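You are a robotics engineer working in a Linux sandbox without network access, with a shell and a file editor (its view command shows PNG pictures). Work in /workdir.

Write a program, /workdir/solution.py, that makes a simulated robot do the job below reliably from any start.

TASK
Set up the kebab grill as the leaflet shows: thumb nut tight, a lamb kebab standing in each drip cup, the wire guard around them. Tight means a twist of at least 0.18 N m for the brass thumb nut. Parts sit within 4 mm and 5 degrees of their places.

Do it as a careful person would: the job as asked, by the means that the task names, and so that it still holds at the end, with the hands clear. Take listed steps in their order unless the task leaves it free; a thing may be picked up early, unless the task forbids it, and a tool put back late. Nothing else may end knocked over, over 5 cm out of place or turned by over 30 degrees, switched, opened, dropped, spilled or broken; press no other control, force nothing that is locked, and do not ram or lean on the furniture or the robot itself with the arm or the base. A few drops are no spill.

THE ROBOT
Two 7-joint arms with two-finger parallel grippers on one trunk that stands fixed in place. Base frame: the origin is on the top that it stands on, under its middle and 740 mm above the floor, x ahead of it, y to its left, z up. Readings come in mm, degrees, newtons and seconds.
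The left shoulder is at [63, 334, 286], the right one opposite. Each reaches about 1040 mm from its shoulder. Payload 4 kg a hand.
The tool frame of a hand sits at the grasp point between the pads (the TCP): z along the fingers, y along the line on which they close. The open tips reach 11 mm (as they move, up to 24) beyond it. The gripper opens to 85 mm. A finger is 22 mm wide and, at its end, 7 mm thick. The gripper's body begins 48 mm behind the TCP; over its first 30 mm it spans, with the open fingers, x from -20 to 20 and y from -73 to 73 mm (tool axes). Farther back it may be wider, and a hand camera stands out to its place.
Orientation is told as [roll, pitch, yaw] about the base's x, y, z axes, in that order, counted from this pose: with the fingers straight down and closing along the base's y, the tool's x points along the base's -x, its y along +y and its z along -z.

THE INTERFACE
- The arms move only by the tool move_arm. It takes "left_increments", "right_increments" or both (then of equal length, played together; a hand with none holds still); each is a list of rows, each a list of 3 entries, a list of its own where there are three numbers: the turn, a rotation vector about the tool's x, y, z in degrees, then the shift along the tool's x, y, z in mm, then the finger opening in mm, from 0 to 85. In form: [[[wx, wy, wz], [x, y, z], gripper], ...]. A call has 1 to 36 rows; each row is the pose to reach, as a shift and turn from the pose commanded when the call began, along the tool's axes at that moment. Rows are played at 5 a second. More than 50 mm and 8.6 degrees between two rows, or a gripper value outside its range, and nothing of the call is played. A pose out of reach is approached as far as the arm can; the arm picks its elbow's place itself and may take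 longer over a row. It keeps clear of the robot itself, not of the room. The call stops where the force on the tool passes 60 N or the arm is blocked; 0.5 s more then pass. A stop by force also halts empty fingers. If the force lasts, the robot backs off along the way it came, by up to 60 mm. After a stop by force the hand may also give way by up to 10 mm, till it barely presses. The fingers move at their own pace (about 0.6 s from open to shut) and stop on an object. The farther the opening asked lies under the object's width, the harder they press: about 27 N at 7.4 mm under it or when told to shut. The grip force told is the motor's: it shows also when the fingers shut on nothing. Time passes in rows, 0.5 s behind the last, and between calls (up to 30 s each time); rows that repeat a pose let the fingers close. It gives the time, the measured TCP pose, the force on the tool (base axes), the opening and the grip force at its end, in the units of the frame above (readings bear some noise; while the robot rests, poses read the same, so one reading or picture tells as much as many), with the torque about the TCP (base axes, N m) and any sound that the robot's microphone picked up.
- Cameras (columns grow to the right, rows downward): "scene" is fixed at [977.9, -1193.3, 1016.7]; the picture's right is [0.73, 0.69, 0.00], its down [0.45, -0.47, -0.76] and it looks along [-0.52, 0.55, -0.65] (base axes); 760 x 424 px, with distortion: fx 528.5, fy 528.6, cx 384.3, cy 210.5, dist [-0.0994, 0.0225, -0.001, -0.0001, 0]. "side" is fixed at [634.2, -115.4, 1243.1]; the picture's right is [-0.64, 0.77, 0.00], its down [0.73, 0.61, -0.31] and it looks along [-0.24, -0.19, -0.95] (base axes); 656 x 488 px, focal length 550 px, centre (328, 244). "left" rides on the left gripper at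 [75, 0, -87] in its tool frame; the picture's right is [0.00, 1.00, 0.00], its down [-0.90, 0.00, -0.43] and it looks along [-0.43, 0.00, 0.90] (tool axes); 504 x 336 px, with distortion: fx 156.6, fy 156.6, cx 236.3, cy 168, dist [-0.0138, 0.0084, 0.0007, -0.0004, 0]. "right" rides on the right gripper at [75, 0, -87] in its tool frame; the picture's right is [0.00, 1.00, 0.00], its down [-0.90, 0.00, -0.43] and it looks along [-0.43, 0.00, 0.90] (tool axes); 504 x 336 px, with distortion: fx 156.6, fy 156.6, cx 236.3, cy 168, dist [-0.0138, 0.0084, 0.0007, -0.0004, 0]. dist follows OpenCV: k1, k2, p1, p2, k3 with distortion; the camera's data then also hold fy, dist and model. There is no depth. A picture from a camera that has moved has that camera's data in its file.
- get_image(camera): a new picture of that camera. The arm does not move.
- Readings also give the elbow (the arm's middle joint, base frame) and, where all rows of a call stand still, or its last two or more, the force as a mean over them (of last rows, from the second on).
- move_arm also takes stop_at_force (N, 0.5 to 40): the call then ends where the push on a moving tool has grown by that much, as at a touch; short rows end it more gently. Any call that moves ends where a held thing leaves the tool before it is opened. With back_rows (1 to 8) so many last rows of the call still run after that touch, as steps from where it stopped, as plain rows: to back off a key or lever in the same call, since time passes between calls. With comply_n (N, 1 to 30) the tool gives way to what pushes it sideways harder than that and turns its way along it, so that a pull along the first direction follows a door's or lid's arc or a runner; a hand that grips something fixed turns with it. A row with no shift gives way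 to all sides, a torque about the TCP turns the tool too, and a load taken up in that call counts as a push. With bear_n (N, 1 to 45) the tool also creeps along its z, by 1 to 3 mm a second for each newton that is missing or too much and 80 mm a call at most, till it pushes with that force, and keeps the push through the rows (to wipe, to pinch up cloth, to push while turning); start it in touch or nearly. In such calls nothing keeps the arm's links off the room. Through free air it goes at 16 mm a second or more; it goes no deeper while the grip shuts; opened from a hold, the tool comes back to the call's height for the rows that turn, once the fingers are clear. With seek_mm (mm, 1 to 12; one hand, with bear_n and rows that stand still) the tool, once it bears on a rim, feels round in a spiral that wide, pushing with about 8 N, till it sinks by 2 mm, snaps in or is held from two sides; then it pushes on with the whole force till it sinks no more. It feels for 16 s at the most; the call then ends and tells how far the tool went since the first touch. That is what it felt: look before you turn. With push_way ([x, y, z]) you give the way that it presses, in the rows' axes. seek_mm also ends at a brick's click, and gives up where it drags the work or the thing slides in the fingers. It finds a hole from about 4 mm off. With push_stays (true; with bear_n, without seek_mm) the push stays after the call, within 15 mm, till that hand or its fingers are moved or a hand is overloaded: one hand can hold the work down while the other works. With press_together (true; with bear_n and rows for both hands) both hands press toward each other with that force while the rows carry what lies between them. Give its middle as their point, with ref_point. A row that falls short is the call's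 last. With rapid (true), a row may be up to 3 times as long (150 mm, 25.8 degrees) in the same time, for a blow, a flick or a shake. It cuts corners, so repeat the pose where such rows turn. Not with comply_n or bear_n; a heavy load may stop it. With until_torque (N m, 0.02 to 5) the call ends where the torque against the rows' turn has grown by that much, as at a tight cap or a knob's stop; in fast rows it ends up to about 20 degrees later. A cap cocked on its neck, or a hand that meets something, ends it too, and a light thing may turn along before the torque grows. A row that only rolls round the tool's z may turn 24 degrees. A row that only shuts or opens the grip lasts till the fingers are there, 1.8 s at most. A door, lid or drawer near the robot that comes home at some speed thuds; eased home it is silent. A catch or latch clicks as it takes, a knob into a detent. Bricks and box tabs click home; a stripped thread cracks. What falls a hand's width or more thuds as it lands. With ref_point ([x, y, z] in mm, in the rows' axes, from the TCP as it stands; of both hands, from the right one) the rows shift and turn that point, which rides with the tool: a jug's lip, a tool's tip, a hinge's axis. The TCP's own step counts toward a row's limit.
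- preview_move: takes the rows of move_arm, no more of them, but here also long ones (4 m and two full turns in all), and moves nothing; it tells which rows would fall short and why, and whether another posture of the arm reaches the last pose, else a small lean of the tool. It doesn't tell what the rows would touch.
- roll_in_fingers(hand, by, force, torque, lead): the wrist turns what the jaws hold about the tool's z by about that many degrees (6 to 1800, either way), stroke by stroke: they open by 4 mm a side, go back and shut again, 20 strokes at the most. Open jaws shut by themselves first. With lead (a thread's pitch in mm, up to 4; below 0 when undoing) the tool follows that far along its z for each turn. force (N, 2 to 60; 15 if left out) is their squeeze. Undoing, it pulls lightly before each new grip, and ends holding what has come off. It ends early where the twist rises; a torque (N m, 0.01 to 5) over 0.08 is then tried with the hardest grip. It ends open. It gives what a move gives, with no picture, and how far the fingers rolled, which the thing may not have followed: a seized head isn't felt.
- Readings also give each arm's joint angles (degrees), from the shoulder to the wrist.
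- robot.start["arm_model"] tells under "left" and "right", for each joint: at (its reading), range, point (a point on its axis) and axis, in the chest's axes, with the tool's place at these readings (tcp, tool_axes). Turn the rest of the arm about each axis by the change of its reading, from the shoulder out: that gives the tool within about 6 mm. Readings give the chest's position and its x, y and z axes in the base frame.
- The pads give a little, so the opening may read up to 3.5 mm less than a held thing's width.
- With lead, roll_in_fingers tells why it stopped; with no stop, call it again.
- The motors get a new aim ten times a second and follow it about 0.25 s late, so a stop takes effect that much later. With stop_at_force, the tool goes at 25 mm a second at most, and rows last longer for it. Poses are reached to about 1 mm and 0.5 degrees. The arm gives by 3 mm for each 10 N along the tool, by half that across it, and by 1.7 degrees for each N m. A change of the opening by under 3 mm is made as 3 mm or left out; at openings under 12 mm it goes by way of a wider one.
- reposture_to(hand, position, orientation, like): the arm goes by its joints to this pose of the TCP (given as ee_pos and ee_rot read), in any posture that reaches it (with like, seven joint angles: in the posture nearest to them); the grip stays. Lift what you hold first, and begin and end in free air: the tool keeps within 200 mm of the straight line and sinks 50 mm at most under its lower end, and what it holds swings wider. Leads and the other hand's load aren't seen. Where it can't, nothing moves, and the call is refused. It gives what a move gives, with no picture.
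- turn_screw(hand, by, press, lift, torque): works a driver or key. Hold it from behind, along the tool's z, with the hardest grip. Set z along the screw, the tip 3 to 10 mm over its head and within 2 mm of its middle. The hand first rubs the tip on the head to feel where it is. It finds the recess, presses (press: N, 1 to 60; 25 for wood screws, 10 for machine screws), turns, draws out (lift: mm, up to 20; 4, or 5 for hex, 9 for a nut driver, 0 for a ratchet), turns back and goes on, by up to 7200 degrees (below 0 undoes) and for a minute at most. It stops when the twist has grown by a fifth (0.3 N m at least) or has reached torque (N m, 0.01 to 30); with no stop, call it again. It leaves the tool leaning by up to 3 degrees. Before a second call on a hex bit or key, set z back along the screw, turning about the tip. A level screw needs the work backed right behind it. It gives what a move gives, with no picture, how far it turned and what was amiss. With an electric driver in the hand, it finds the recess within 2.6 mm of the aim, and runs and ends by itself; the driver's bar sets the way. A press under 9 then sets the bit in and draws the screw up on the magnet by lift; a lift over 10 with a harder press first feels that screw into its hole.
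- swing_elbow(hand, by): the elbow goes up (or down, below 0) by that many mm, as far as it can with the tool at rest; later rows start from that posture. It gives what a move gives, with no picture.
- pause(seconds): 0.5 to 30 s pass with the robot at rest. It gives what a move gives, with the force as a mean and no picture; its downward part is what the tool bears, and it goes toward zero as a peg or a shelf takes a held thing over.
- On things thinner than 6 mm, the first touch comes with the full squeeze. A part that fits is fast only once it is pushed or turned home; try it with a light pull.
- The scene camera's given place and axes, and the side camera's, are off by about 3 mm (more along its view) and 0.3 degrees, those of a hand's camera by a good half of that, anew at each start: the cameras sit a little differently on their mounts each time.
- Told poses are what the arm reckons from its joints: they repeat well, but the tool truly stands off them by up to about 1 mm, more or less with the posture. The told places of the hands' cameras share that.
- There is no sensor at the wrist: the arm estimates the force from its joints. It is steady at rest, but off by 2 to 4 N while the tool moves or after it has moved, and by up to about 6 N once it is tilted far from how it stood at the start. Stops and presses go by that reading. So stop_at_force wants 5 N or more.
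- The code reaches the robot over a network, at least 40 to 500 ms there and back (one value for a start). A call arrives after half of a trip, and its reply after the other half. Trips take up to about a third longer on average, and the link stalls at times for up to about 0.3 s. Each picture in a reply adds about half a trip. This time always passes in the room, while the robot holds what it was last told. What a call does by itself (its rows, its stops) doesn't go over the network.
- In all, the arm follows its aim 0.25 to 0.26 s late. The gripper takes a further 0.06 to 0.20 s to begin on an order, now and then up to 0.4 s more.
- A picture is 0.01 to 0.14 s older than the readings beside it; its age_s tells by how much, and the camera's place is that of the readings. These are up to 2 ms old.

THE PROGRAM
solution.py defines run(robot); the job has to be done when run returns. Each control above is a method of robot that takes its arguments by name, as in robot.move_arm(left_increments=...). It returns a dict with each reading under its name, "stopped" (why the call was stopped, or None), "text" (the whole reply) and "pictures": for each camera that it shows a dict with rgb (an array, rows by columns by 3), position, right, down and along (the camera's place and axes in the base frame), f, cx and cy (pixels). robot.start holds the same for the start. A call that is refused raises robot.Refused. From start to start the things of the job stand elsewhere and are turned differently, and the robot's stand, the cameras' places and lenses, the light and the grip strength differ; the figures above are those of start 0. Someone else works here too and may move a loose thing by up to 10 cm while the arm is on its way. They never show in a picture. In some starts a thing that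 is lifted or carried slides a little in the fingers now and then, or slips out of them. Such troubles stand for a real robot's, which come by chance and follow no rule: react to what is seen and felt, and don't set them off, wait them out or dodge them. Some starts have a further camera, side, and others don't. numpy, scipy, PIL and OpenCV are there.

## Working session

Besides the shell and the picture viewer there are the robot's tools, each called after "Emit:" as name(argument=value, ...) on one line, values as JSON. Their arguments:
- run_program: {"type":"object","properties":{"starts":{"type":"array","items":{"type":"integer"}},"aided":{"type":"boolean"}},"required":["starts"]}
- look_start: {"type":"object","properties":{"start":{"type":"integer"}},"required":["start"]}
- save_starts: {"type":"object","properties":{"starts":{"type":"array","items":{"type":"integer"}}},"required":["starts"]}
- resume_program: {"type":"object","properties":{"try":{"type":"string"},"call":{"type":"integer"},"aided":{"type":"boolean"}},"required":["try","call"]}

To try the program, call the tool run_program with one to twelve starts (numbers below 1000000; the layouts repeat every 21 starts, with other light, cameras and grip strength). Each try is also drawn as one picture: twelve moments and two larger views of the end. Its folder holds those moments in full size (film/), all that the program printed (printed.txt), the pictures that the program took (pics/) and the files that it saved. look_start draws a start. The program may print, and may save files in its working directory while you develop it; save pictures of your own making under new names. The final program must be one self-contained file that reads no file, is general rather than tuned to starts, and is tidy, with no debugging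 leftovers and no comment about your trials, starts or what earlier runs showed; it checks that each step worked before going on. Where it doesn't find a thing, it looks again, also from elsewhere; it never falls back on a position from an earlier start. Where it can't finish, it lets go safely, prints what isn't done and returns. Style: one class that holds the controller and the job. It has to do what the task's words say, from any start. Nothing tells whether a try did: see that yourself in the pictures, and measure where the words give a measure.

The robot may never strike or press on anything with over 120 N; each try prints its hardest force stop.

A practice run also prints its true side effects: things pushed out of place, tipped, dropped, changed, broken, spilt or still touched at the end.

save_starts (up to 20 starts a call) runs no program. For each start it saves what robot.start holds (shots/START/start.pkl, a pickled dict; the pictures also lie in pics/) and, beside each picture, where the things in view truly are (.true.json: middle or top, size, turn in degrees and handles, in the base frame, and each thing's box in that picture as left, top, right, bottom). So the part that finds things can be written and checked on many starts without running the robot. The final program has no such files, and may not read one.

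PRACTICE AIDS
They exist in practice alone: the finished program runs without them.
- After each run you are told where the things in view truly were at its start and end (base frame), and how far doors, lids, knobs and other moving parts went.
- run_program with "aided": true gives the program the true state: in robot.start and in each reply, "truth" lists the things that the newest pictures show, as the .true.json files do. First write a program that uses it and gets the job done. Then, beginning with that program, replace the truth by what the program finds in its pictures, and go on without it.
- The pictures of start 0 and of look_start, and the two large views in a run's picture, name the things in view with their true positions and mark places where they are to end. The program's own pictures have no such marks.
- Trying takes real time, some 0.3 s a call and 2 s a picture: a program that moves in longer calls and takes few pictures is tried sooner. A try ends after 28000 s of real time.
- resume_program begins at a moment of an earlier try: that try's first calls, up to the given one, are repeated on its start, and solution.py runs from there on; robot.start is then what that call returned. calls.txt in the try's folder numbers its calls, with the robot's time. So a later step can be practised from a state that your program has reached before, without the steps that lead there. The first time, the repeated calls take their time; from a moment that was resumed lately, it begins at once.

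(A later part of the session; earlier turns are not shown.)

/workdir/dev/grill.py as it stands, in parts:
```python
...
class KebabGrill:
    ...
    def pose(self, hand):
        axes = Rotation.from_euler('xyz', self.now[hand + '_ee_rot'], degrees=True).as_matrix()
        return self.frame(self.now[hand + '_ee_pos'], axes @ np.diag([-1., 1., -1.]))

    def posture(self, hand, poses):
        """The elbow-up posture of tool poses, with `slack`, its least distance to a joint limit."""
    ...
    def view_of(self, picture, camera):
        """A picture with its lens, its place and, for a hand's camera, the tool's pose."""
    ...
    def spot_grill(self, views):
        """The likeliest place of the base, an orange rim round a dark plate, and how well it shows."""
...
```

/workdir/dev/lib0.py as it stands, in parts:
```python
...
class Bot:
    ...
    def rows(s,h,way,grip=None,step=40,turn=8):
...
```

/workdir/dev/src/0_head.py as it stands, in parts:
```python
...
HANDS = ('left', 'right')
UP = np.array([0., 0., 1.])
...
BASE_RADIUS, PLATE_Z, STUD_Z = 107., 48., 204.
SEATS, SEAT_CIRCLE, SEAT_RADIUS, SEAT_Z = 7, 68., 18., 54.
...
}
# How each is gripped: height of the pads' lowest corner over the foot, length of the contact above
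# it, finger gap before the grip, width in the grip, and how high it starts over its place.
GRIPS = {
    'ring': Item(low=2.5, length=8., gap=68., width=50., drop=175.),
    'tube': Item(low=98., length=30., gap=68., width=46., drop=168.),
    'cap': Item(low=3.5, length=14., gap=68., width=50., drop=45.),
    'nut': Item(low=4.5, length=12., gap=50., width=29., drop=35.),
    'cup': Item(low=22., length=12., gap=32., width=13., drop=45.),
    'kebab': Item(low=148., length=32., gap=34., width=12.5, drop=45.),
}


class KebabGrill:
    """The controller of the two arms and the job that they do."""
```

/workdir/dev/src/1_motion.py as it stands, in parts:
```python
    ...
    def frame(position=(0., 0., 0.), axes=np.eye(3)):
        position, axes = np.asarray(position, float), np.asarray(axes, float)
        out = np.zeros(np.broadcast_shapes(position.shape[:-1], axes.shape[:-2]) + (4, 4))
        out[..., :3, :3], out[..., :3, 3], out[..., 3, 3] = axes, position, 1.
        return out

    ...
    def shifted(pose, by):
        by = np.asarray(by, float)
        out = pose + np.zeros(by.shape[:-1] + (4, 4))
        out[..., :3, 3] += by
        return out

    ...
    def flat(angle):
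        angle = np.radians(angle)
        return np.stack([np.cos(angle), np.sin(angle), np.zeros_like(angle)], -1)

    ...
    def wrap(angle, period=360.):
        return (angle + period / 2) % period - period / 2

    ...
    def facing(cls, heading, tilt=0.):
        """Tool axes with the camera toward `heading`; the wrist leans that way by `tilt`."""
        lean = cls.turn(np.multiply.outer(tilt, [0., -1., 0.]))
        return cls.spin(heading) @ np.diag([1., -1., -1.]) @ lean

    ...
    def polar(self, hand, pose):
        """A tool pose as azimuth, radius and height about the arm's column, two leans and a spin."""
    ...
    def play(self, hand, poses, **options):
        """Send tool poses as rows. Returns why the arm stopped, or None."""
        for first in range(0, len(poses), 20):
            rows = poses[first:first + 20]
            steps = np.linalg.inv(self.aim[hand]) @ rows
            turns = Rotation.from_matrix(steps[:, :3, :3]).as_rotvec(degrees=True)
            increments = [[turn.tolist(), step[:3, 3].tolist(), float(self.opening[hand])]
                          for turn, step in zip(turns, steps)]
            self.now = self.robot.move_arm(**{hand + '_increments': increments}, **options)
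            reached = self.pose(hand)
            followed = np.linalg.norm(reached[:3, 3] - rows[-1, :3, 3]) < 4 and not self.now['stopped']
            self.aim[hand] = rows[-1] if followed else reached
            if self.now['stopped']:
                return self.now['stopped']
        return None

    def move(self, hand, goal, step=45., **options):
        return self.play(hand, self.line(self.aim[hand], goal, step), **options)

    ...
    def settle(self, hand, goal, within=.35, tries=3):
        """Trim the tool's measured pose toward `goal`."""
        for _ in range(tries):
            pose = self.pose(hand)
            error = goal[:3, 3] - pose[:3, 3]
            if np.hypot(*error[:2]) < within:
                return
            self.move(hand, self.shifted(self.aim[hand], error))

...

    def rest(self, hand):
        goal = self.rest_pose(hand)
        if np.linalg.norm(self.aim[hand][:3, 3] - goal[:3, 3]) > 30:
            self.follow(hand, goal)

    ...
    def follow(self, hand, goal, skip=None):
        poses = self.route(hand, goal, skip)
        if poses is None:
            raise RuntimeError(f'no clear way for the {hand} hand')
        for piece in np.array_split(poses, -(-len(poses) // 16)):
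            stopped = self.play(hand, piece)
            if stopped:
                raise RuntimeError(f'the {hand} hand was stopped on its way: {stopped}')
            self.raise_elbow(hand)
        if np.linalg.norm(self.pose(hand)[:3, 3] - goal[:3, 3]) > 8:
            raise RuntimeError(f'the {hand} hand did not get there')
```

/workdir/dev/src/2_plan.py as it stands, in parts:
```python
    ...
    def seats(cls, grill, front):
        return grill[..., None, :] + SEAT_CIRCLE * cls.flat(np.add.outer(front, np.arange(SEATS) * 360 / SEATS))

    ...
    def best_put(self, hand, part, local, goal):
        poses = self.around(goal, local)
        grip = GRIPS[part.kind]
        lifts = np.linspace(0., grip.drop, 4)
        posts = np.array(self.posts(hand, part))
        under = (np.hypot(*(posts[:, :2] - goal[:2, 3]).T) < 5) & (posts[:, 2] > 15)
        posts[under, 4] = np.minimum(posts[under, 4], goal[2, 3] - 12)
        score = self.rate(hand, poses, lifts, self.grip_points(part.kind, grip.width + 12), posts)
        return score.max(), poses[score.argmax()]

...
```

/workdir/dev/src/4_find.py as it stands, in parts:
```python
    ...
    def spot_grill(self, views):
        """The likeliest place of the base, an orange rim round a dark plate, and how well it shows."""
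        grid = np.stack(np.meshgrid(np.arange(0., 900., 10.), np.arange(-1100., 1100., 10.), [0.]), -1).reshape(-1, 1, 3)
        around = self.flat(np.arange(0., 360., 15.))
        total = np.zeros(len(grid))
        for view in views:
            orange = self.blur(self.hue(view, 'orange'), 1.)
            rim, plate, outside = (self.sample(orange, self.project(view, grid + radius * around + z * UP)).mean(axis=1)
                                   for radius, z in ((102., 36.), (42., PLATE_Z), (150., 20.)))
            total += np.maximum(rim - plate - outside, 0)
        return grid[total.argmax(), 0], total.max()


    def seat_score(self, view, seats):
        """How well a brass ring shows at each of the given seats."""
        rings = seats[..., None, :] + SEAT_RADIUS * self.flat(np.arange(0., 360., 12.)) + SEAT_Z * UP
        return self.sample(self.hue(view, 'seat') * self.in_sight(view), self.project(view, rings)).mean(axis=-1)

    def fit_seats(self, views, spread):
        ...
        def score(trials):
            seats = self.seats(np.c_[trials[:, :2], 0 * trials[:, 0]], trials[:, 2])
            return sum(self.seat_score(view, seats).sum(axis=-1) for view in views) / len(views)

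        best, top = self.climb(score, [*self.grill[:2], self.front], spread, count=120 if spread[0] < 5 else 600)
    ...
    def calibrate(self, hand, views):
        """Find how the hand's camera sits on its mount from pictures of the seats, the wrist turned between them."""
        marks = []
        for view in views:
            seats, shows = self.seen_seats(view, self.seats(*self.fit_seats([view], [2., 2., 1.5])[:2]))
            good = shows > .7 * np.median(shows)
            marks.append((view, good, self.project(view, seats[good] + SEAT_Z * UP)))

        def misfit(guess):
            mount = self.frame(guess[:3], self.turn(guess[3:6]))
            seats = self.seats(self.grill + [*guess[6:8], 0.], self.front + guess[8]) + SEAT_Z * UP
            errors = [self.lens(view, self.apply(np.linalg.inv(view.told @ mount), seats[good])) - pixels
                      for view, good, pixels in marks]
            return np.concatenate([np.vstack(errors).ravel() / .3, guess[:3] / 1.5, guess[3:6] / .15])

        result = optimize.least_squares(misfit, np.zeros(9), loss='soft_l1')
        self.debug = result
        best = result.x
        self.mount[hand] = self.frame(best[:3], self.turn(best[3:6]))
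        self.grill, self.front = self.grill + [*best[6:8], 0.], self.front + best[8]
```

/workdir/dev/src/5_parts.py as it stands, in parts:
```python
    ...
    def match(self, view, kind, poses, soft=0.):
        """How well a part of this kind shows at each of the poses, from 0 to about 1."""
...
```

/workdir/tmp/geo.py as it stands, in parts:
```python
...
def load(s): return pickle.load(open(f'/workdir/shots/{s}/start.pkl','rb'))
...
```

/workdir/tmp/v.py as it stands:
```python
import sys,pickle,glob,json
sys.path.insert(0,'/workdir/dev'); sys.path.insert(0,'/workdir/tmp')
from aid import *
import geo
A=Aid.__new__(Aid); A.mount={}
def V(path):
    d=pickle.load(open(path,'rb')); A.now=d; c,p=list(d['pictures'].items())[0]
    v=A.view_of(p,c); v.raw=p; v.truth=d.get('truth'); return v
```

View /workdir/tmp/a.png

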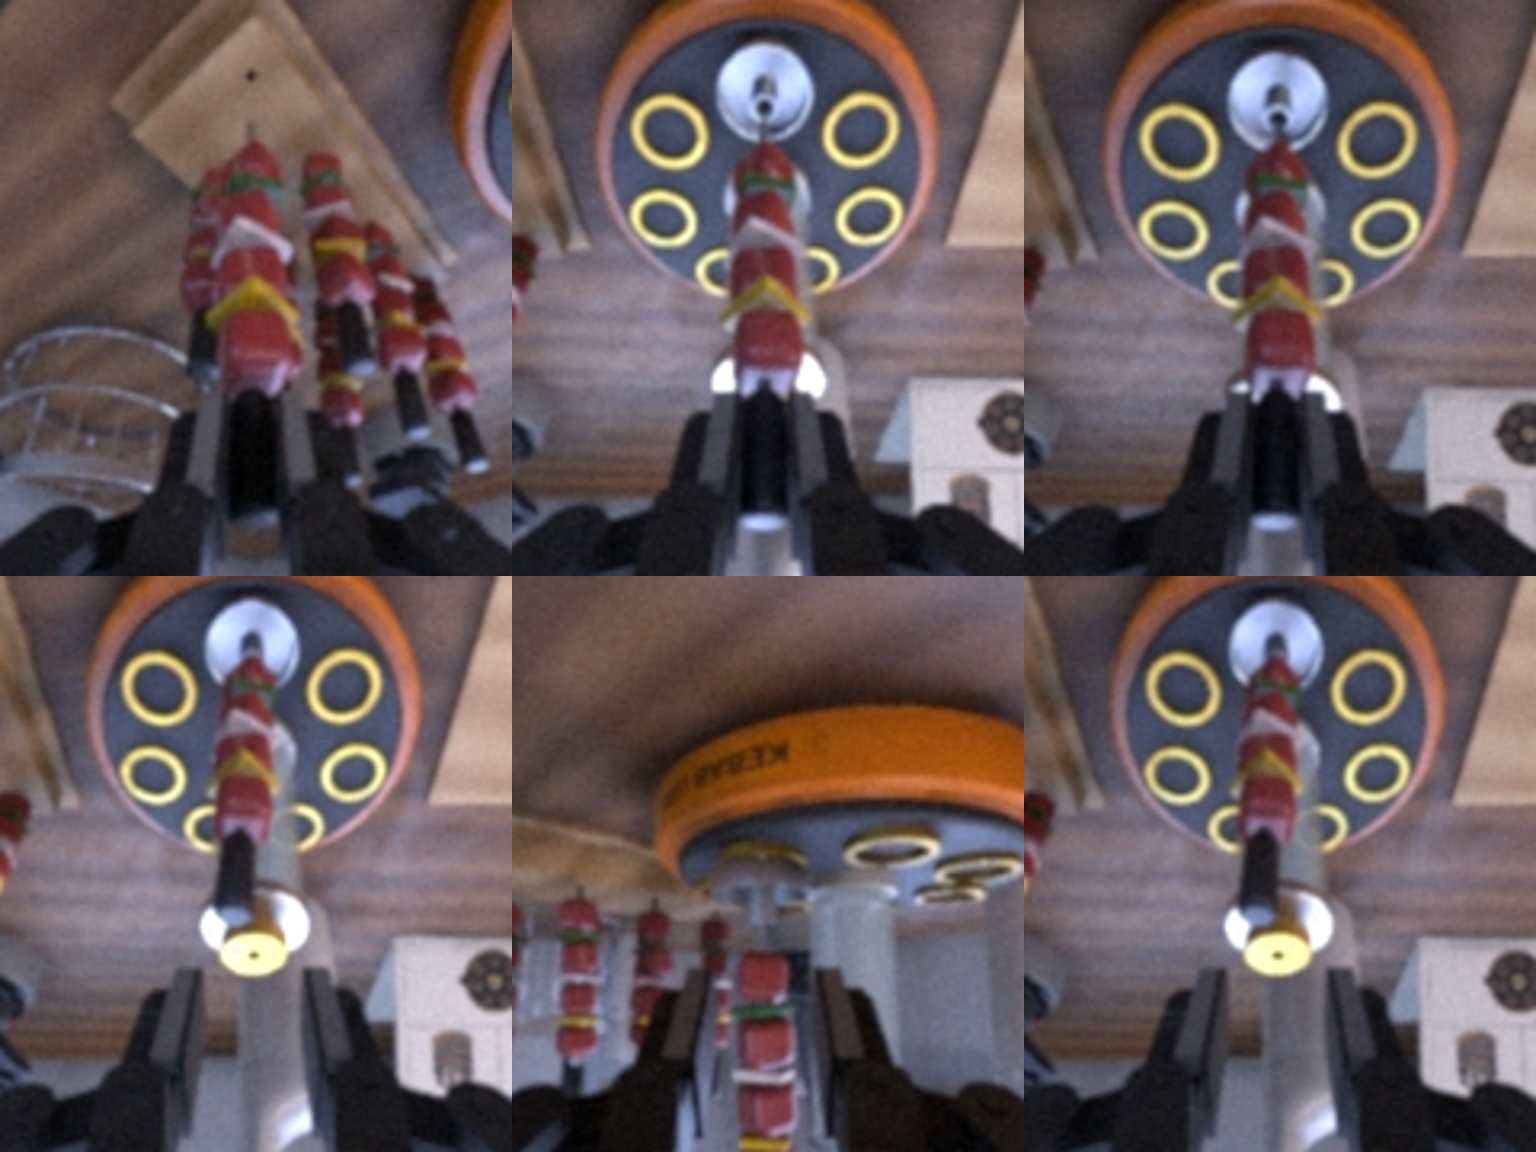

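```bash
cd /workdir && python - <<'E'
import sys; sys.path.insert(0,'tmp')
from v import *
import time
A.shoulder={'left':np.array([60,330,285.8]),'right':np.array([60,-330,285.8])}
for s in range(20):
    d=pickle.load(open(f'shots/{s}/start.pkl','rb')); A.now=d
    vs=[A.view_of(p,c) for c,p in d['pictures'].items()]
    G=[t['centre'] for f in glob.glob(f'shots/{s}/pics/000_*.true.json') for t in json.load(open(f))['things'] if 'base' in t['name']][0]
    g,sc=A.spot_grill(vs); g2,sc2=A.spot_grill([v for v in vs if v.camera=='scene'])
    o=f"{s} {d['chest position']} {len(vs)} err {g[:2]-G[:2]} {sc:.2f} scene {g2[:2]-G[:2]} {sc2:.2f}"
    for h in HANDS:
        P=A.pose(h); dq=np.array(d[h+'_joint angles'])-np.array(A.posture(h,P).joints,float)
        o+=f" | {np.round(P[:3,3])} dq {abs(dq).max():.0f} sl {A.posture(h,P).slack:.0f}"
    print(o)
print([k for k in d if k not in('pictures',)])
E
cat runs/013_start1/solution.py runs/014_start1/solution.py; cut -c1-420 runs/013_start1/printed.txt | tail -30;  cut -c1-420 runs/014_start1/printed.txt | tail
```

```text
0 [0.1, 0.2, 285.8] 4 err [  5. -10.] 0.79 scene [ 15. -20.] 0.35 | [536. -88. 283.] dq 16 sl 6 | [ 411. -630.  259.] dq 10 sl 5
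1 [0.1, -0.0, 285.8] 4 err [  5. -10.] 1.03 scene [ 15. -10.] 0.43 | [458. -43. 369.] dq 3 sl 7 | [ 347. -523.  360.] dq 19 sl 2
2 [-0.1, -0.0, 285.7] 4 err [7. 2.] 1.24 scene [ 7. -8.] 0.45 | [459. -22. 368.] dq 12 sl 6 | [ 168. -663.  339.] dq 18 sl 21
3 [-0.0, -0.0, 285.9] 4 err [5. 0.] 0.51 scene [  5. -10.] 0.30 | [459.  27. 369.] dq 9 sl 4 | [ 438. -383.  290.] dq 314 sl -11
4 [-0.2, -0.0, 285.6] 4 err [-3. -8.] 0.83 scene [  7. -28.] 0.49 | [535. -94. 275.] dq 4 sl 6 | [ 356. -516.  336.] dq 30 sl 1
5 [-0.0, 0.0, 285.9] 4 err [-5.  0.] 0.51 scene [-5.  0.] 0.36 | [458. -46. 369.] dq 3 sl 7 | [ 418. -621.  269.] dq 16 sl 5
6 [0.0, -0.2, 285.9] 4 err [ 6. -9.] 1.10 scene [  6. -19.] 0.43 | [540. -62. 284.] dq 4 sl 5 | [ 408. -575.  361.] dq 36 sl 3
7 [-0.2, -0.1, 285.9] 4 err [5. 0.] 0.80 scene [ 15. -10.] 0.26 | [459. -29. 370.] dq 12 sl 6 | [ 468. -589.  270.] dq 26 sl 1
8 [-0.1, 0.1, 285.9] 4 err [ -5. -10.] 0.91 scene [  5. -20.] 0.37 | [543. -17. 306.] dq 8 sl 3 | [  67. -680.  344.] dq 28 sl 23
9 [-0.0, -0.2, 285.8] 4 err [ 6. -1.] 0.86 scene [ -4. -21.] 0.48 | [451. -91. 316.] dq 10 sl 9 | [ 397. -485.  297.] dq 41 sl -3
10 [0.0, 0.0, 285.7] 4 err [5. 0.] 0.91 scene [  5. -10.] 0.34 | [540. -53. 287.] dq 10 sl 4 | [ 379. -489.  312.] dq 30 sl -2
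11 [-0.0, 0.1, 285.9] 4 err [5. 0.] 0.60 scene [15. 10.] 0.25 | [448. 104. 298.] dq 31 sl 0 | [ 476. -261.  292.] dq 64 sl -10
12 [-0.1, 0.1, 285.8] 4 err [5. 0.] 0.57 scene [25. 20.] 0.32 | [ 72. 806. 298.] dq 41 sl 23 | [371.  61. 238.] dq 1 sl 11
13 [-0.0, -0.2, 285.8] 4 err [-5.  0.] 1.12 scene [ -5. -10.] 0.40 | [453. -85. 291.] dq 10 sl 8 | [ 452. -518.  282.] dq 39 sl -2
14 [-0.1, -0.1, 285.6] 4 err [  5. -10.] 0.99 scene [  5. -10.] 0.40 | [369. -75. 344.] dq 4 sl 11 | [ 411. -630.  314.] dq 18 sl 5
15 [-0.0, -0.0, 285.9] 4 err [5. 0.] 0.83 scene [  5. -10.] 0.38 | [460. -16. 369.] dq 1 sl 5 | [ 447. -469.  337.] dq 54 sl -5
16 [-0.1, -0.1, 285.7] 4 err [5. 0.] 0.80 scene [ 15. -10.] 0.30 | [168. 663. 357.] dq 26 sl 21 | [376.  12. 302.] dq 0 sl 9
17 [-0.0, -0.0, 286.0] 4 err [ 6. -1.] 0.95 scene [ 16. -11.] 0.40 | [536. -87. 278.] dq 16 sl 6 | [  70. -806.  269.] dq 24 sl 23
18 [0.1, -0.0, 285.8] 4 err [5. 0.] 1.02 scene [5. 0.] 0.31 | [456. -62. 369.] dq 4 sl 7 | [ 439. -611.  303.] dq 26 sl 3
19 [-0.0, -0.1, 285.8] 4 err [5. 0.] 0.76 scene [5. 0.] 0.18 | [452. -83. 288.] dq 10 sl 8 | [ 452. -602.  268.] dq 21 sl 2
['stopped', 'text', 'time', 'left_ee_pos', 'left_ee_rot', 'left_force', 'left_torque', 'left_opening', 'left_grasp_force', 'left_joint angles', 'left_elbow', 'right_ee_pos', 'right_ee_rot', 'right_force', 'right_torque', 'right_opening', 'right_grasp_force', 'right_joint angles', 'right_elbow', 'chest position', 'chest axes', 'arm_model']
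import sys,json
def run(robot):
    sys.path.insert(0,'/workdir/dev')
    from aid import Aid,np,UP,GRIPS,Item
    a=Aid(robot); a.start1(['ring','tube','cap']); G=a.grill+[1.5,0,0]; h='right'
    def say(tag):
        a.aim[h]=a.pose(h); a.log(tag,h); print('   TEXT',[l for l in a.now['text'].split('\n') if not l.startswith(('left_','right_','chest','time'))])
    O=a.frame([330,-170,275],a.facing(-105.,-62.))
    a.move('left',a.shifted(O,[0,150,50])); a.move('left',O); a.snap('left','o0')
    P=a.pose(h); P[:3,3]=[296.5+2,-300+1,223.5+13]; a.move(h,P); a.settle(h,P)
    a.move(h,a.shifted(a.aim[h],-UP*10),step=1,stop_at_force=5); say('touch'); a.snap('left','o1')
    a.play(h,np.array([a.aim[h]]*3),bear_n=8,seek_mm=4); say('seek'); a.snap('left','o2')
    for i in range(3):
        a.now=robot.roll_in_fingers(hand=h,by=360,force=15,torque=.25,lead=1); say('roll'); a.snap('left',f'r{i}'); a.snap(h,f's{i}')
    for i in range(3,5):
        a.now=robot.roll_in_fingers(hand=h,by=1080,force=15,torque=.25,lead=1); say('roll'); a.snap('left',f'r{i}'); a.snap(h,f's{i}')
import sys,json
def run(robot):
    sys.path.insert(0,'/workdir/dev')
    from aid import Aid,np,UP,GRIPS,Item
    a=Aid(robot); a.start1(['ring','tube','cap']); h='right'
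    def say(tag):
        a.aim[h]=a.pose(h); print(tag,a.now[h+'_ee_pos'],a.now[h+'_ee_rot'],[l for l in a.now['text'].split('\n') if not l.startswith(('left_','right_','chest','time','right joints'))])
    def steps(n,d):
        out=[]
        for i in range(n):
            a.play(h,np.array([a.aim[h]@a.frame(axes=a.spin(d))]*3))
            out.append((round(a.now[h+'_joint angles'][6],1),a.now[h+'_torque'][2]))
        print(out)
    P=a.frame([295.9,-300.8,223.5],a.facing(-20.)); a.move(h,P); a.settle(h,P)
    steps(5,2.); steps(5,-2.)
    a.fingers(h,0); print('shut',a.now[h+'_opening'],a.now[h+'_torque'])
    steps(10,1.5); a.fingers(h,45); a.snap(h,'a')
    for t in (.3,.4,.6):
        a.now=robot.roll_in_fingers(hand=h,by=180,force=15,torque=t,lead=1); say(f'roll {t}'); a.snap(h,f's{t}')
[203.0] touch r p=[298.6, -299.7, 231.5] r=[-0.1, 0.4, -179.9] F=[0.5, 1.6, 0.0] T=[-0.2, 0.18, 0.02] op=29.9 gf=26.6 q=[-48.8, -4.7, -50.7, 124.4, -4.4, 58.3, 0.6] stop=stopped in row 8 (right hand): the force on the tool changed by as much as was asked; the commanded pose now lies on the row's line, as far along as the tool got
   TEXT ["right joints allow a turn about the tool's z of: [250.0, -180.0]", "stopped in row 8 (right hand): the force on the tool changed by as much as was asked; the commanded pose now lies on the row's line, as far along as the tool got"]
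[214.6] seek r p=[296.5, -300.8, 228.5] r=[-0.4, 0.1, -179.7] F=[-2.4, 3.1, -1.6] T=[0.12, -0.5, -0.05] op=29.9 gf=26.6 q=[-47.8, -4.3, -49.5, 124.9, -4.4, 58.0, 1.0] stop=stopped in row 3 (right hand): it sank and bears again, or is held from two sides; the commanded pose is now the measured one
   TEXT ["right joints allow a turn about the tool's z of: [260.0, -170.0]", 'the right tool went since the first touch: [-2.4, -1.2, -2.9]', 'stopped in row 3 (right hand): it sank and bears again, or is held from two sides; the commanded pose is now the measured one']
[239.8] roll r p=[295.8, -301.2, 228.1] r=[0.5, 0.1, 0.3] F=[-0.5, 2.5, 0.1] T=[-0.34, -0.26, 0.1] op=45.2 gf=0.1 q=[-74.4, -9.5, -69.3, 124.7, -10.9, 59.3, -168.7] stop=None
   TEXT ['fingers rolled: 360.0', 'strokes: 3']
[273.7] roll r p=[296.7, -300.9, 228.0] r=[0.9, 0.0, 0.2] F=[-3.4, 0.4, -1.0] T=[-0.05, -0.48, 0.22] op=44.9 gf=0.0 q=[-73.4, -8.8, -68.6, 124.7, -10.6, 59.0, -169.3] stop=None
   TEXT ['fingers rolled: 360.0', 'strokes: 3']
[317.0] roll r p=[296.3, -300.9, 226.6] r=[-1.4, 0.6, -179.0] F=[-2.4, 1.0, 0.4] T=[-0.08, -0.41, -0.02] op=44.9 gf=0.0 q=[-32.4, -4.1, -34.5, 125.9, -4.4, 56.9, 1.3] stop=None
   TEXT ['fingers rolled: 360.0', 'strokes: 4']
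[381.2] roll r p=[295.9, -300.7, 223.0] r=[0.8, -1.0, 20.5] F=[-2.2, 0.6, -0.4] T=[0.08, -0.42, 0.02] op=45.2 gf=0.0 q=[-17.7, -3.6, -21.6, 126.8, -2.8, 55.9, -161.7] stop=None
   TEXT ['fingers rolled: 880.0', 'strokes: 6']
[417.7] roll r p=[295.6, -300.7, 221.8] r=[-1.5, 0.7, 171.0] F=[-0.8, 1.4, -1.1] T=[-0.21, 0.08, 0.01] op=42.0 gf=0.0 q=[-4.7, -3.9, -9.1, 127.5, -2.3, 55.3, -12.0] stop=the twist at the wrist rose to the torque asked for
   TEXT ['fingers rolled: 183.0', 'strokes: 4', 'stopped: the twist at the wrist rose to the torque asked for']
[(-27.5, 0.14), (-29.7, -0.02), (-31.7, 0.0), (-33.6, 0.1), (-35.4, -0.02)]
[(-33.7, -0.01), (-31.9, 0.01), (-29.6, 0.14), (-27.8, 0.06), (-25.9, 0.05)]
shut 29.2 [0.05, -0.35, 0.06]
[(-26.6, 0.27), (-28.1, 0.32), (-29.6, 0.33), (-31.0, 0.32), (-32.5, 0.26), (-34.2, 0.3), (-35.5, 0.22), (-37.1, 0.16), (-38.5, 0.15), (-40.2, 0.18)]
roll 0.3 [296.0, -299.9, 223.6] [-0.1, 0.2, 115.8] ['fingers rolled: 23.0', 'strokes: 2', 'stopped: the twist at the wrist rose to the torque asked for']
roll 0.4 [296.1, -299.9, 223.6] [-0.1, 0.2, 111.0] ['fingers rolled: 2.0', 'strokes: 2', 'stopped: the twist at the wrist rose to the torque asked for']
roll 0.6 [295.7, -300.0, 222.8] [0.0, 0.1, 151.9] ['fingers rolled: 140.0', 'strokes: 3', 'stopped: the twist at the wrist rose to the torque asked for']
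```

```bash
cd /workdir && python - <<'E'
import re
def sub(f,a,b):
    s=open(f).read(); assert s.count(a)==1,(f,a,s.count(a)); open(f,'w').write(s.replace(a,b))
h='dev/src/0_head.py'
s=open(h).read()
i=s.index('# How each is gripped'); j=s.index('class KebabGrill')
s=s[:i]+'''# How each is gripped: height of the pads' lowest corner over the foot, length of the contact above
# it, finger gap before the grip, width in the grip, and the tool's leans, the preferred one first.
GRIPS = {
    'ring': Item(low=2.5, length=8., gap=68., width=50., tilts=(40, 44, -54, -58)),
    'tube': Item(low=98., length=30., gap=68., width=46., tilts=(0, 15, -15, 30, -30)),
    'cap': Item(low=3.5, length=14., gap=68., width=50., tilts=(0, 15, -15, 30, -30)),
    'nut': Item(low=4.5, length=12., gap=50., width=29., tilts=(0, 15, -15, 30, -30)),
    'cup': Item(low=22., length=12., gap=32., width=13., tilts=(22, 15, 30, 38, -30, -38)),
    'kebab': Item(low=148., length=32., gap=34., width=12.5, tilts=(15, 0, 25)),
    'guard': Item(low=133., length=15., gap=30., width=4.5, tilts=(0,)),
}
# Where each goes: the height of its foot, and how far over that it is aimed and first can catch.
PLACES = {
    'ring': Item(z=48., drop=175., entry=130.),
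    'tube': Item(z=58., drop=168., entry=7.),
    'cap': Item(z=182., drop=45., entry=22.),
    'nut': Item(z=201., drop=30., entry=3.),
    'cup': Item(z=48., drop=40., entry=6.),
    'kebab': Item(z=58., drop=45., entry=24.),
    'guard': Item(z=40., drop=222., entry=8.),
}


class KebabGrill:
    """The controller of the two arms and the job that they do."""

    def __init__(self, robot):
        self.robot, self.now = robot, robot.start
        self.shoulder = {hand: self.now['chest position'] + np.array([60., side, 0.])
                         for hand, side in zip(HANDS, (330., -330.))}
        self.aim = {hand: self.pose(hand) for hand in HANDS}
        self.gap, self.opening = dict.fromkeys(HANDS, 85.), dict.fromkeys(HANDS, 85.)
        self.load, self.mount, self.busy = dict.fromkeys(HANDS), {}, None
        self.grill, self.front, self.area, self.board = None, 0., None, None
        self.parts, self.fixtures, self.filled = [], [], np.zeros(SEATS, bool)

'''
open(h,'w').write(s)
m='dev/src/1_motion.py'
sub(m,'''            self.now = self.robot.move_arm(**{hand + '_increments': increments}, **options)
            reached = self.pose(hand)
            followed = np.linalg.norm(reached[:3, 3] - rows[-1, :3, 3]) < 4 and not self.now['stopped']
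            self.aim[hand] = rows[-1] if followed else reached
            if self.now['stopped']:
                return self.now['stopped']
        return None
''','''            self.now = self.robot.move_arm(**{hand + '_increments': increments}, **options)
            reached = self.pose(hand)
            error = np.linalg.inv(rows[-1]) @ reached
            short = np.linalg.norm(error[:3, 3]) > 8 or Rotation.from_matrix(error[:3, :3]).magnitude() > .07
            stopped = self.now['stopped'] or ('it fell short' if short else None)
            self.aim[hand] = reached if stopped else rows[-1]
            if stopped:
                return stopped
        return None
''')
sub(m,'''        """Trim the tool's measured pose toward `goal`."""
        for _ in range(tries):
            pose = self.pose(hand)
            error = goal[:3, 3] - pose[:3, 3]
''','''        """Trim the tool's measured pose, or that of its load's foot, toward `goal`."""
        hold = self.load[hand].hold if self.load[hand] else np.eye(4)
        for _ in range(tries):
            error = ((goal - self.pose(hand)) @ hold)[:3, 3]
''')
sub(m,'''        if np.linalg.norm(self.pose(hand)[:3, 3] - goal[:3, 3]) > 8:
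            raise RuntimeError(f'the {hand} hand did not get there')
''','')
sub(m,'''    def rest(self, hand):
''','''    def unwind(self, hand):
        """Rise, and get into the elbow-up posture that the planning counts on."""
        self.move(hand, self.shifted(self.aim[hand], max(390. - self.aim[hand][2, 3], 0.) * UP))
        if np.abs(np.subtract(self.now[hand + '_joint angles'], self.posture(hand, self.aim[hand]).joints)).max() > 75:
            azimuth, radius = self.polar(hand, self.aim[hand])[:2]
            position = self.shoulder[hand] * [1, 1, 0] + np.clip(radius, 350, 500) * self.flat(azimuth) + 410 * UP
            goal = self.frame(position, self.facing(azimuth))
            self.now = self.robot.reposture_to(
                hand=hand, position=position.tolist(), orientation=[0., 0., float(self.wrap(azimuth + 180))],
                like=[float(angle) for angle in self.posture(hand, goal).joints])
            self.aim[hand] = self.pose(hand)

    def rest(self, hand):
''')
p='dev/src/2_plan.py'
sub(p,"lifts = np.linspace(0., grip.drop, 4)","lifts = np.linspace(0., PLACES[part.kind].drop, 4)")
f='dev/src/4_find.py'
sub(f,"        self.debug = result\n","")
sub(f,"total.max()\n\n\n","total.max()\n\n")
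sub(f,'''            return sum(self.seat_score(view, seats).sum(axis=-1) for view in views) / len(views)
''','''            total = sum(self.seat_score(view, seats[:, ~self.filled]).sum(axis=1) for view in views if not self.filled.all())
            for cups in np.swapaxes(self.frame(seats[:, self.filled] + PLATE_Z * UP), 0, 1):
                total = total + sum(self.match(view, 'cup', cups, 1.) for view in views) / 2
            return total / len(views)
''')
E
cat tmp/t17.py; grep -n "def " dev/src/5_parts.py | wc -l
```

```text
from data import *
ims=[]
for r in RUNS:
    use(r); sv=[V(f) for f in files(r,'survey')]; G=np.array(truth(r)[0]['centre'])*[1,1,0]; A.grill=G
    g=A.grid(G+[-330,-700,0],G+[270,100,0]); t0=time.time()
    b=A.find_board(sv,g); t1=time.time()
    ps=A.find_small(sv,g) if len(sys.argv)>1 else []; t2=time.time(); tb=A.find_tube(sv,g); t3=time.time()
    T=[t for t in truth(r) if KIND.get(t['name']) in('cup','cap','ring','tube')]
    s=''
    for p in ps+tb[:2]:
        c=mid(p.kind,p.pose); d=[np.linalg.norm(c-t['centre']) for t in T]; k=np.argmin(d)
        s+=' %s%.2f'%(p.kind[:2],p.score)+(('' if KIND[T[k]['name']]==p.kind else '!!')+'/%d/%d'%(d[k],tilt(p.pose)-T[k]['tilt']) if d[k]<12 else '(%d,%d,%d;%d)'%(*(p.pose[:3,3]-G),tilt(p.pose)))
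    print(r[9:],'board',(b.middle-G)[:2],'%.1f %.2f'%(b.yaw,b.score),'t %.1f %.1f %.1f'%(t1-t0,t2-t1,t3-t2),'\n   ',s)
29
```

Emit:
run_program(starts=[1], aided=true)

```text
start 1: the program ran to its end; ended at 855 s after 167 calls; force stops 0; side effects: none; picture: runs/022_start1/film.png
truly, at the start (base frame, mm): orange grill base middle [295.0, -300.0, 102.0], turned 90.0 degrees; ceramic ring middle [194.0, -484.0, 9.0], turned -20.0 degrees; glass tube middle [186.0, -611.0, 65.0], turned 93.0 degrees; tube cap middle [282.0, -503.0, 17.0], turned 93.0 degrees; drip cup middle [400.0, -792.0, 17.0], turned 35.0 degrees; lamb kebab middle [433.0, -129.0, 100.0], turned 90.0 degrees; drip cup middle [463.0, -644.0, 27.0], turned -145.0 degrees; lamb kebab middle [373.0, -132.0, 100.0], turned 140.0 degrees; drip cup middle [425.0, -553.0, 27.0], turned 90.0 degrees; lamb kebab middle [313.0, -129.0, 100.0], turned -170.0 degrees; drip cup middle [487.0, -486.0, 18.0], turned 163.0 degrees; lamb kebab middle [257.0, -133.0, 100.0], turned -120.0 degrees; drip cup middle [296.0, -703.0, 27.0], turned 84.0 degrees; lamb kebab middle [407.0, -81.0, 100.0], turned -70.0 degrees; drip cup middle [246.0, -794.0, 17.0], turned -96.0 degrees; lamb kebab middle [347.0, -77.0, 100.0], turned -20.0 degrees
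truly, at the end (base frame, mm): orange grill base middle [295.0, -300.0, 102.0], turned 90.0 degrees; ceramic ring middle [295.0, -300.0, 57.0], turned -83.0 degrees; glass tube middle [294.0, -300.0, 123.0], turned 60.0 degrees; tube cap middle [295.0, -301.0, 189.0], turned -20.0 degrees; drip cup middle [400.0, -792.0, 17.0], turned 35.0 degrees; lamb kebab middle [433.0, -129.0, 100.0], turned 90.0 degrees; drip cup middle [464.0, -641.0, 27.0], turned -149.0 degrees; lamb kebab middle [373.0, -132.0, 100.0], turned 140.0 degrees; drip cup middle [425.0, -553.0, 27.0], turned 90.0 degrees; lamb kebab middle [313.0, -129.0, 100.0], turned -170.0 degrees; drip cup middle [487.0, -486.0, 18.0], turned 163.0 degrees; lamb kebab middle [257.0, -133.0, 100.0], turned -120.0 degrees; drip cup middle [296.0, -703.0, 27.0], turned 84.0 degrees; lamb kebab middle [407.0, -81.0, 100.0], turned -70.0 degrees; drip cup middle [246.0, -794.0, 17.0], turned -96.0 degrees; lamb kebab middle [347.0, -77.0, 100.0], turned -20.0 degrees
ab[408.9 -82.5  10. ]/0:1.19 kebab[286.8 -74.6  10. ]/0:1.15 kebab[350.  -75.3  10. ]/0:1.12 kebab[ 371.6 -131.7   10. ]/0:1.04 kebab[ 311.6 -126.8   10. ]/0:1.01 cup[ 246.3 -796.9    1. ]/3:0.72 cup[ 400.8 -794.8   -0. ]/3:0.72 cup[ 345.6 -552.8    7.1]/4:0.69 cup[ 296.8 -705.     8.3]/2:0.68 kebab[ 259.8 -148.4   10. ]/0:0.68 cup[ 425.5 -555.     8.7]/2:0.67 cup[ 465.2 -646.4    9.5]/3:0.60 cup[ 486.3 -487.6   -0.1]/5:0.57 guard[289.6 188.3   0.5]/0:0.56 kebab[ 187.  -921.7   10. ]/0:0.45 nut[ 447.5 -695.8    8.8]/8:0.78
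[242|19] -- search 37
[242|19] -- recover 37
[242|19] == choose nut[ 447.5 -695.8    8.8]/8 seat None final right score 11.7 lean 15
[246|20] examine [38] nut[ 446.  -695.     6.5]/12 moved [-1.4  0.7 -2.3] [93.] 
[248|20] examine [38, 39] nut[ 446.6 -696.3    6.7]/11 moved [ 0.6 -1.3  0.3] [92. 72.] 
[259|20] take ok op 30.4 F [-0.5, 1.0, -2.8] stop 
[263|20] hold 40 foot moved [-1.6  0.8  0.4] turned [0. 0. 0.] 48
[263|20] target [ 0.8 -1.1  0. ] shows 2.82
[270|20] lower height -0.4 op 30.4 F [-2.9, -0.2, 1.2] stop stopped in row 10 (right ha 
[274|20] seek ['the right tool went since the first touch: [-0.8, 1.3, -8.6]'] op 29.9 F [-3.6, 0.5, 1.8] stop stopped in row 3 (right hand): it sank and bears again, or is held from two sides; the com
[275|20] lower height -8.4 op 29.9 F [-3.3, 0.6, -0.5] stop  
[833|21] !! tighten raised RuntimeError('the nut does not get tight')
[833|21] !! put raised RuntimeError('the nut does not get tight')
[833|21] -- recover 40
[833|21] == choose nut[ 295.5 -299.5  192.6]/0 seat None final right score 1.7 lean 0
[836|21] examine [41] nut[ 296.1 -302.6  187.6]/9 moved [ 0.6 -3.1 -5. ] [97.] 
[836|21] !! take raised RuntimeError('there is no clear way to the nut')
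[836|21] -- recover 41
[836|24] !! choose raised RuntimeError('no hand gets a grip on a nut')
[836|24] -- recover 41
[836|27] !! choose raised RuntimeError('no hand gets a grip on a nut')
[836|27] -- recover 41
[836|30] !! choose raised RuntimeError('no hand gets a grip on a nut')
[836|30] -- recover 41
[836|32] !! choose raised RuntimeError('no hand gets a grip on a nut')
[836|32] -- recover 41
[836|35] !! choose raised RuntimeError('no hand gets a grip on a nut')
[836|35] -- recover 41
[836|35] !! install raised RuntimeError('the nut is not in its place: no hand gets a grip on a nut')
Not done: 1 nut, 7 cup, 7 kebab, 1 guard (the nut is not in its place: no hand gets a grip on a nut)
[855|35] END ring:0 tube:0 cap:0 nut:1 cup:7 kebab:7 guard:1
```

```bash
cd /workdir && cut -c1-700 runs/022_start1/printed.txt | head -50; tail -22 runs/022_start1/calls.txt | cut -c1-250; ls runs/022_start1/*.pkl | tail -12
```

```text
[15|2] grill [ 294.7 -298.8    0. ] 0.1
[30|3] cal right 4 [ 1.4 -0.5 -1.6] [ 296.3 -300.5    0. ] 0.1
[55|3] cal left 4 [-1.1  0.2  3.4] [ 295.3 -299.7    0. ] 0.0
[90|14] parts (array([ 344.3, -592. ]), 0) kebab[408.9 -82.5  10. ]/0:1.19 kebab[286.8 -74.6  10. ]/0:1.15 kebab[350.  -75.3  10. ]/0:1.12 kebab[ 371.6 -131.7   10. ]/0:1.04 kebab[ 311.6 -126.8   10. ]/0:1.01 cap[ 281.7 -504.2    9.1]/3:0.79 nut[ 442.9 -723.2    9.3]/6:0.75 ring[ 193.4 -485.6   -0. ]/2:0.72 cup[ 246.3 -796.9    1. ]/3:0.72 cup[ 400.8 -794.8   -0. ]/3:0.72 tube[ 186.4 -613.     0.5]/0:0.70 cup[ 345.6 -552.8    7.1]/4:0.69 cup[ 296.8 -705.     8.3]/2:0.68 kebab[ 259.8 -148.4   10. ]/0:0.68 cup[ 425.5 -555.     8.7]/2:0.67 cup[ 465.2 -646.4    9.5]/3:0.60 cup[ 486.3 -487.6   -0.1]/5:0.57 guard[289.6 188.3   0.5]/0:0.56 kebab[ 187.  -921.7   10. ]/0:0.45
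[90|14] -- survey 21
[90|15] == choose ring[ 193.4 -485.6   -0. ]/2 seat None final right score 9.7 lean 40
[103|15] examine [22] ring[ 195.1 -485.3    0. ]/0 moved [1.8 0.3 0. ] [91.] 
[107|15] examine [22, 23] ring[ 195.3 -485.1    0. ]/0 moved [0.1 0.2 0. ] [91. 90.] 
[116|15] take ok op 50.8 F [-0.4, 2.2, -2.6] stop 
[121|15] hold 24 foot moved [-0.  -0.   1.6] turned [ 0.   1.1 -0. ] 63
[121|15] target [ 1.  -1.2  0. ] shows 2.73
[139|15] lower height -0.7 op 50.3 F [0.5, 2.4, 2.7] stop stopped in row 19 (right hand 
[143|15] seated 25 ring[ 296.3 -300.1   47.3]/0 [67.] 
[143|15] == choose tube[ 186.4 -613.     0.5]/0 seat None final right score 15.2 lean 0
[149|16] examine [26] tube[ 191.4 -625.2    2.4]/6 moved [  5.1 -12.2   1.9] [104.] 
[153|16] examine [26, 27] tube[ 194.4 -620.4    1.5]/5 moved [ 3.   4.8 -0.9] [102.  75.] 
[161|16] take ok op 44.0 F [-1.1, 1.7, -1.5] stop 
[165|16] hold 28 foot moved [-10.8   0.2  -0.3] turned [ 0.  -4.8  0. ] 61
[165|16] target [ 0.9 -0.8  0. ] shows 2.61
[177|16] lower height 0.6 op 44.0 F [-0.6, 1.9, 0.4] stop stopped in row 13 (right han 
[180|16] seated 29 tube[ 296.1 -300.1   58.6]/0 [63.] 
[180|16] == choose cap[ 281.7 -504.2    9.1]/3 seat None final right score 14.6 lean 15
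[184|16] examine [30] cap[ 283.4 -504.4   10. ]/0 moved [ 1.7 -0.2  0.9] [96.] 
[186|17] examine [30, 31] cap[ 283.3 -504.2   10. ]/0 moved [-0.1  0.2  0. ] [96. 92.] 
[194|17] take ok op 49.6 F [-0.4, 3.7, -1.9] stop 
[196|17] hold 32 foot moved [-0.4  0.8  0.1] turned [0. 0. 0.] 74
[196|17] target [ 1.  -0.7  0. ] shows 3.47
[208|17] lower height 0.2 op 49.6 F [-2.7, 1.3, 1.1] stop stopped in row 4 (right hand 
[212|17] seated 33 cap[ 296.2 -300.2  182.2]/0 [77.] 
[212|17] == choose nut[ 442.9 -723.2    9.3]/6 seat None final right score 13.1 lean 0
[217|17] examine [34] nut[ 441.3 -722.3    8. ]/8 moved [-1.5  1.  -1.3] [93.] 
[219|17] examine [34, 35] nut[ 441.1 -718.3    7.1]/12 moved [-0.3  4.  -0.9] [93. 89.] 
[230|17] take ok op 29.6 F [-0.3, 1.2, -1.3] stop 
[231|17] !! follow raised RuntimeError('the right hand was stopped on its way: stopped in row 4 (right hand): the held thing left the tool; the commanded pose is now the measured one')
[231|17] !! put raised RuntimeError('the right hand was stopped on its way: stopped in row 4 (right hand): the held thing left the tool; the commanded pose is now the measured one')
[242|19] parts (array([ 344.3, -592. ]), 0) kebab[408.9 -82.5  10. ]/0:1.19 kebab[286.8 -74.6  10. ]/0:1.15 kebab[350.  -75.3  10. ]/0:1.12 kebab[ 371.6 -131.7   10. ]/0:1.04 kebab[ 311.6 -126.8   10. ]/0:1.01 cup[ 246.3 -796.9    1. ]/3:0.72 cup[ 400.8 -794.8   -0. ]/3:0.72 cup[ 345.6 -552.8    7.1]/4:0.69 cup[ 296.8 -705.     8.3]/2:0.68 kebab[ 259.8 -148.4   10. ]/0:0.68 cup[ 425.5 -555.     8.7]/2:0.67 cup[ 465.2 -646.4    9.5]/3:0.60 cup[ 486.3 -487.6   -0.1]/5:0.57 guard[289.6 188.3   0.5]/0:0.56 kebab[ 187.  -921.7   10. ]/0:0.45 nut[ 447.5 -695.8    8.8]/8:0.78
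[242|19] -- search 37
[242|19] -- recover 37
[242|19] == choose nut[ 447.5 -695.8    8.8]/8 seat None final right score 11.7 lean 15
[246|20] examine [38] nut[ 446.  -695.     6.5]/12 moved [-1.4  0.7 -2.3] [93.] 
[248|20] examine [38, 39] nut[ 446.6 -696.3    6.7]/11 moved [ 0.6 -1.3  0.3] [92. 72.] 
[259|20] take ok op 30.4 F [-0.5, 1.0, -2.8] stop 
[263|20] hold 40 foot moved [-1.6  0.8  0.4] turned [0. 0. 0.] 48
[263|20] target [ 0.8 -1.1  0. ] shows 2.82
[270|20] lower height -0.4 op 30.4 F [-2.9, -0.2, 1.2] stop stopped in row 10 (right ha 
[274|20] seek ['the right tool went since the first touch: [-0.8, 1.3, -8.6]'] op 29.9 F [-3.6, 0.5, 1.8] stop stopped in row 3 (right hand): it sank and bears again, or is held from two sides; the com
[275|20] lower height -8.4 op 29.9 F [-3.3, 0.6, -0.5] stop  
[833|21] !! tighten raised RuntimeError('the nut does not get tight')
[833|21] !! put raised RuntimeError('the nut does not get tight')
[833|21] -- recover 40
146 266.8 s move_arm
147 267.8 s move_arm
148 270.5 s move_arm
149 273.8 s move_arm
150 274.7 s move_arm
151 276.2 s move_arm
152 277.9 s move_arm
153 279.2 s move_arm
154 280.1 s move_arm
155 281.0 s move_arm
156 281.9 s move_arm
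157 342.4 s roll_in_fingers
158 402.4 s roll_in_fingers
159 474.2 s roll_in_fingers
160 546.4 s roll_in_fingers
161 618.0 s roll_in_fingers
162 689.8 s roll_in_fingers
163 761.3 s roll_in_fingers
164 832.7 s roll_in_fingers
165 836.2 s move_arm
166 836.4 s get_image
167 855.1 s move_arm
runs/022_start1/030_take_cap.pkl
runs/022_start1/031_take_cap.pkl
runs/022_start1/032_insert_cap.pkl
runs/022_start1/033_put_cap.pkl
runs/022_start1/034_take_nut.pkl
runs/022_start1/035_take_nut.pkl
runs/022_start1/036_search_nut.pkl
runs/022_start1/037_search_nut.pkl
runs/022_start1/038_take_nut.pkl
runs/022_start1/039_take_nut.pkl
runs/022_start1/040_insert_nut.pkl
runs/022_start1/041_take_nut.pkl
```

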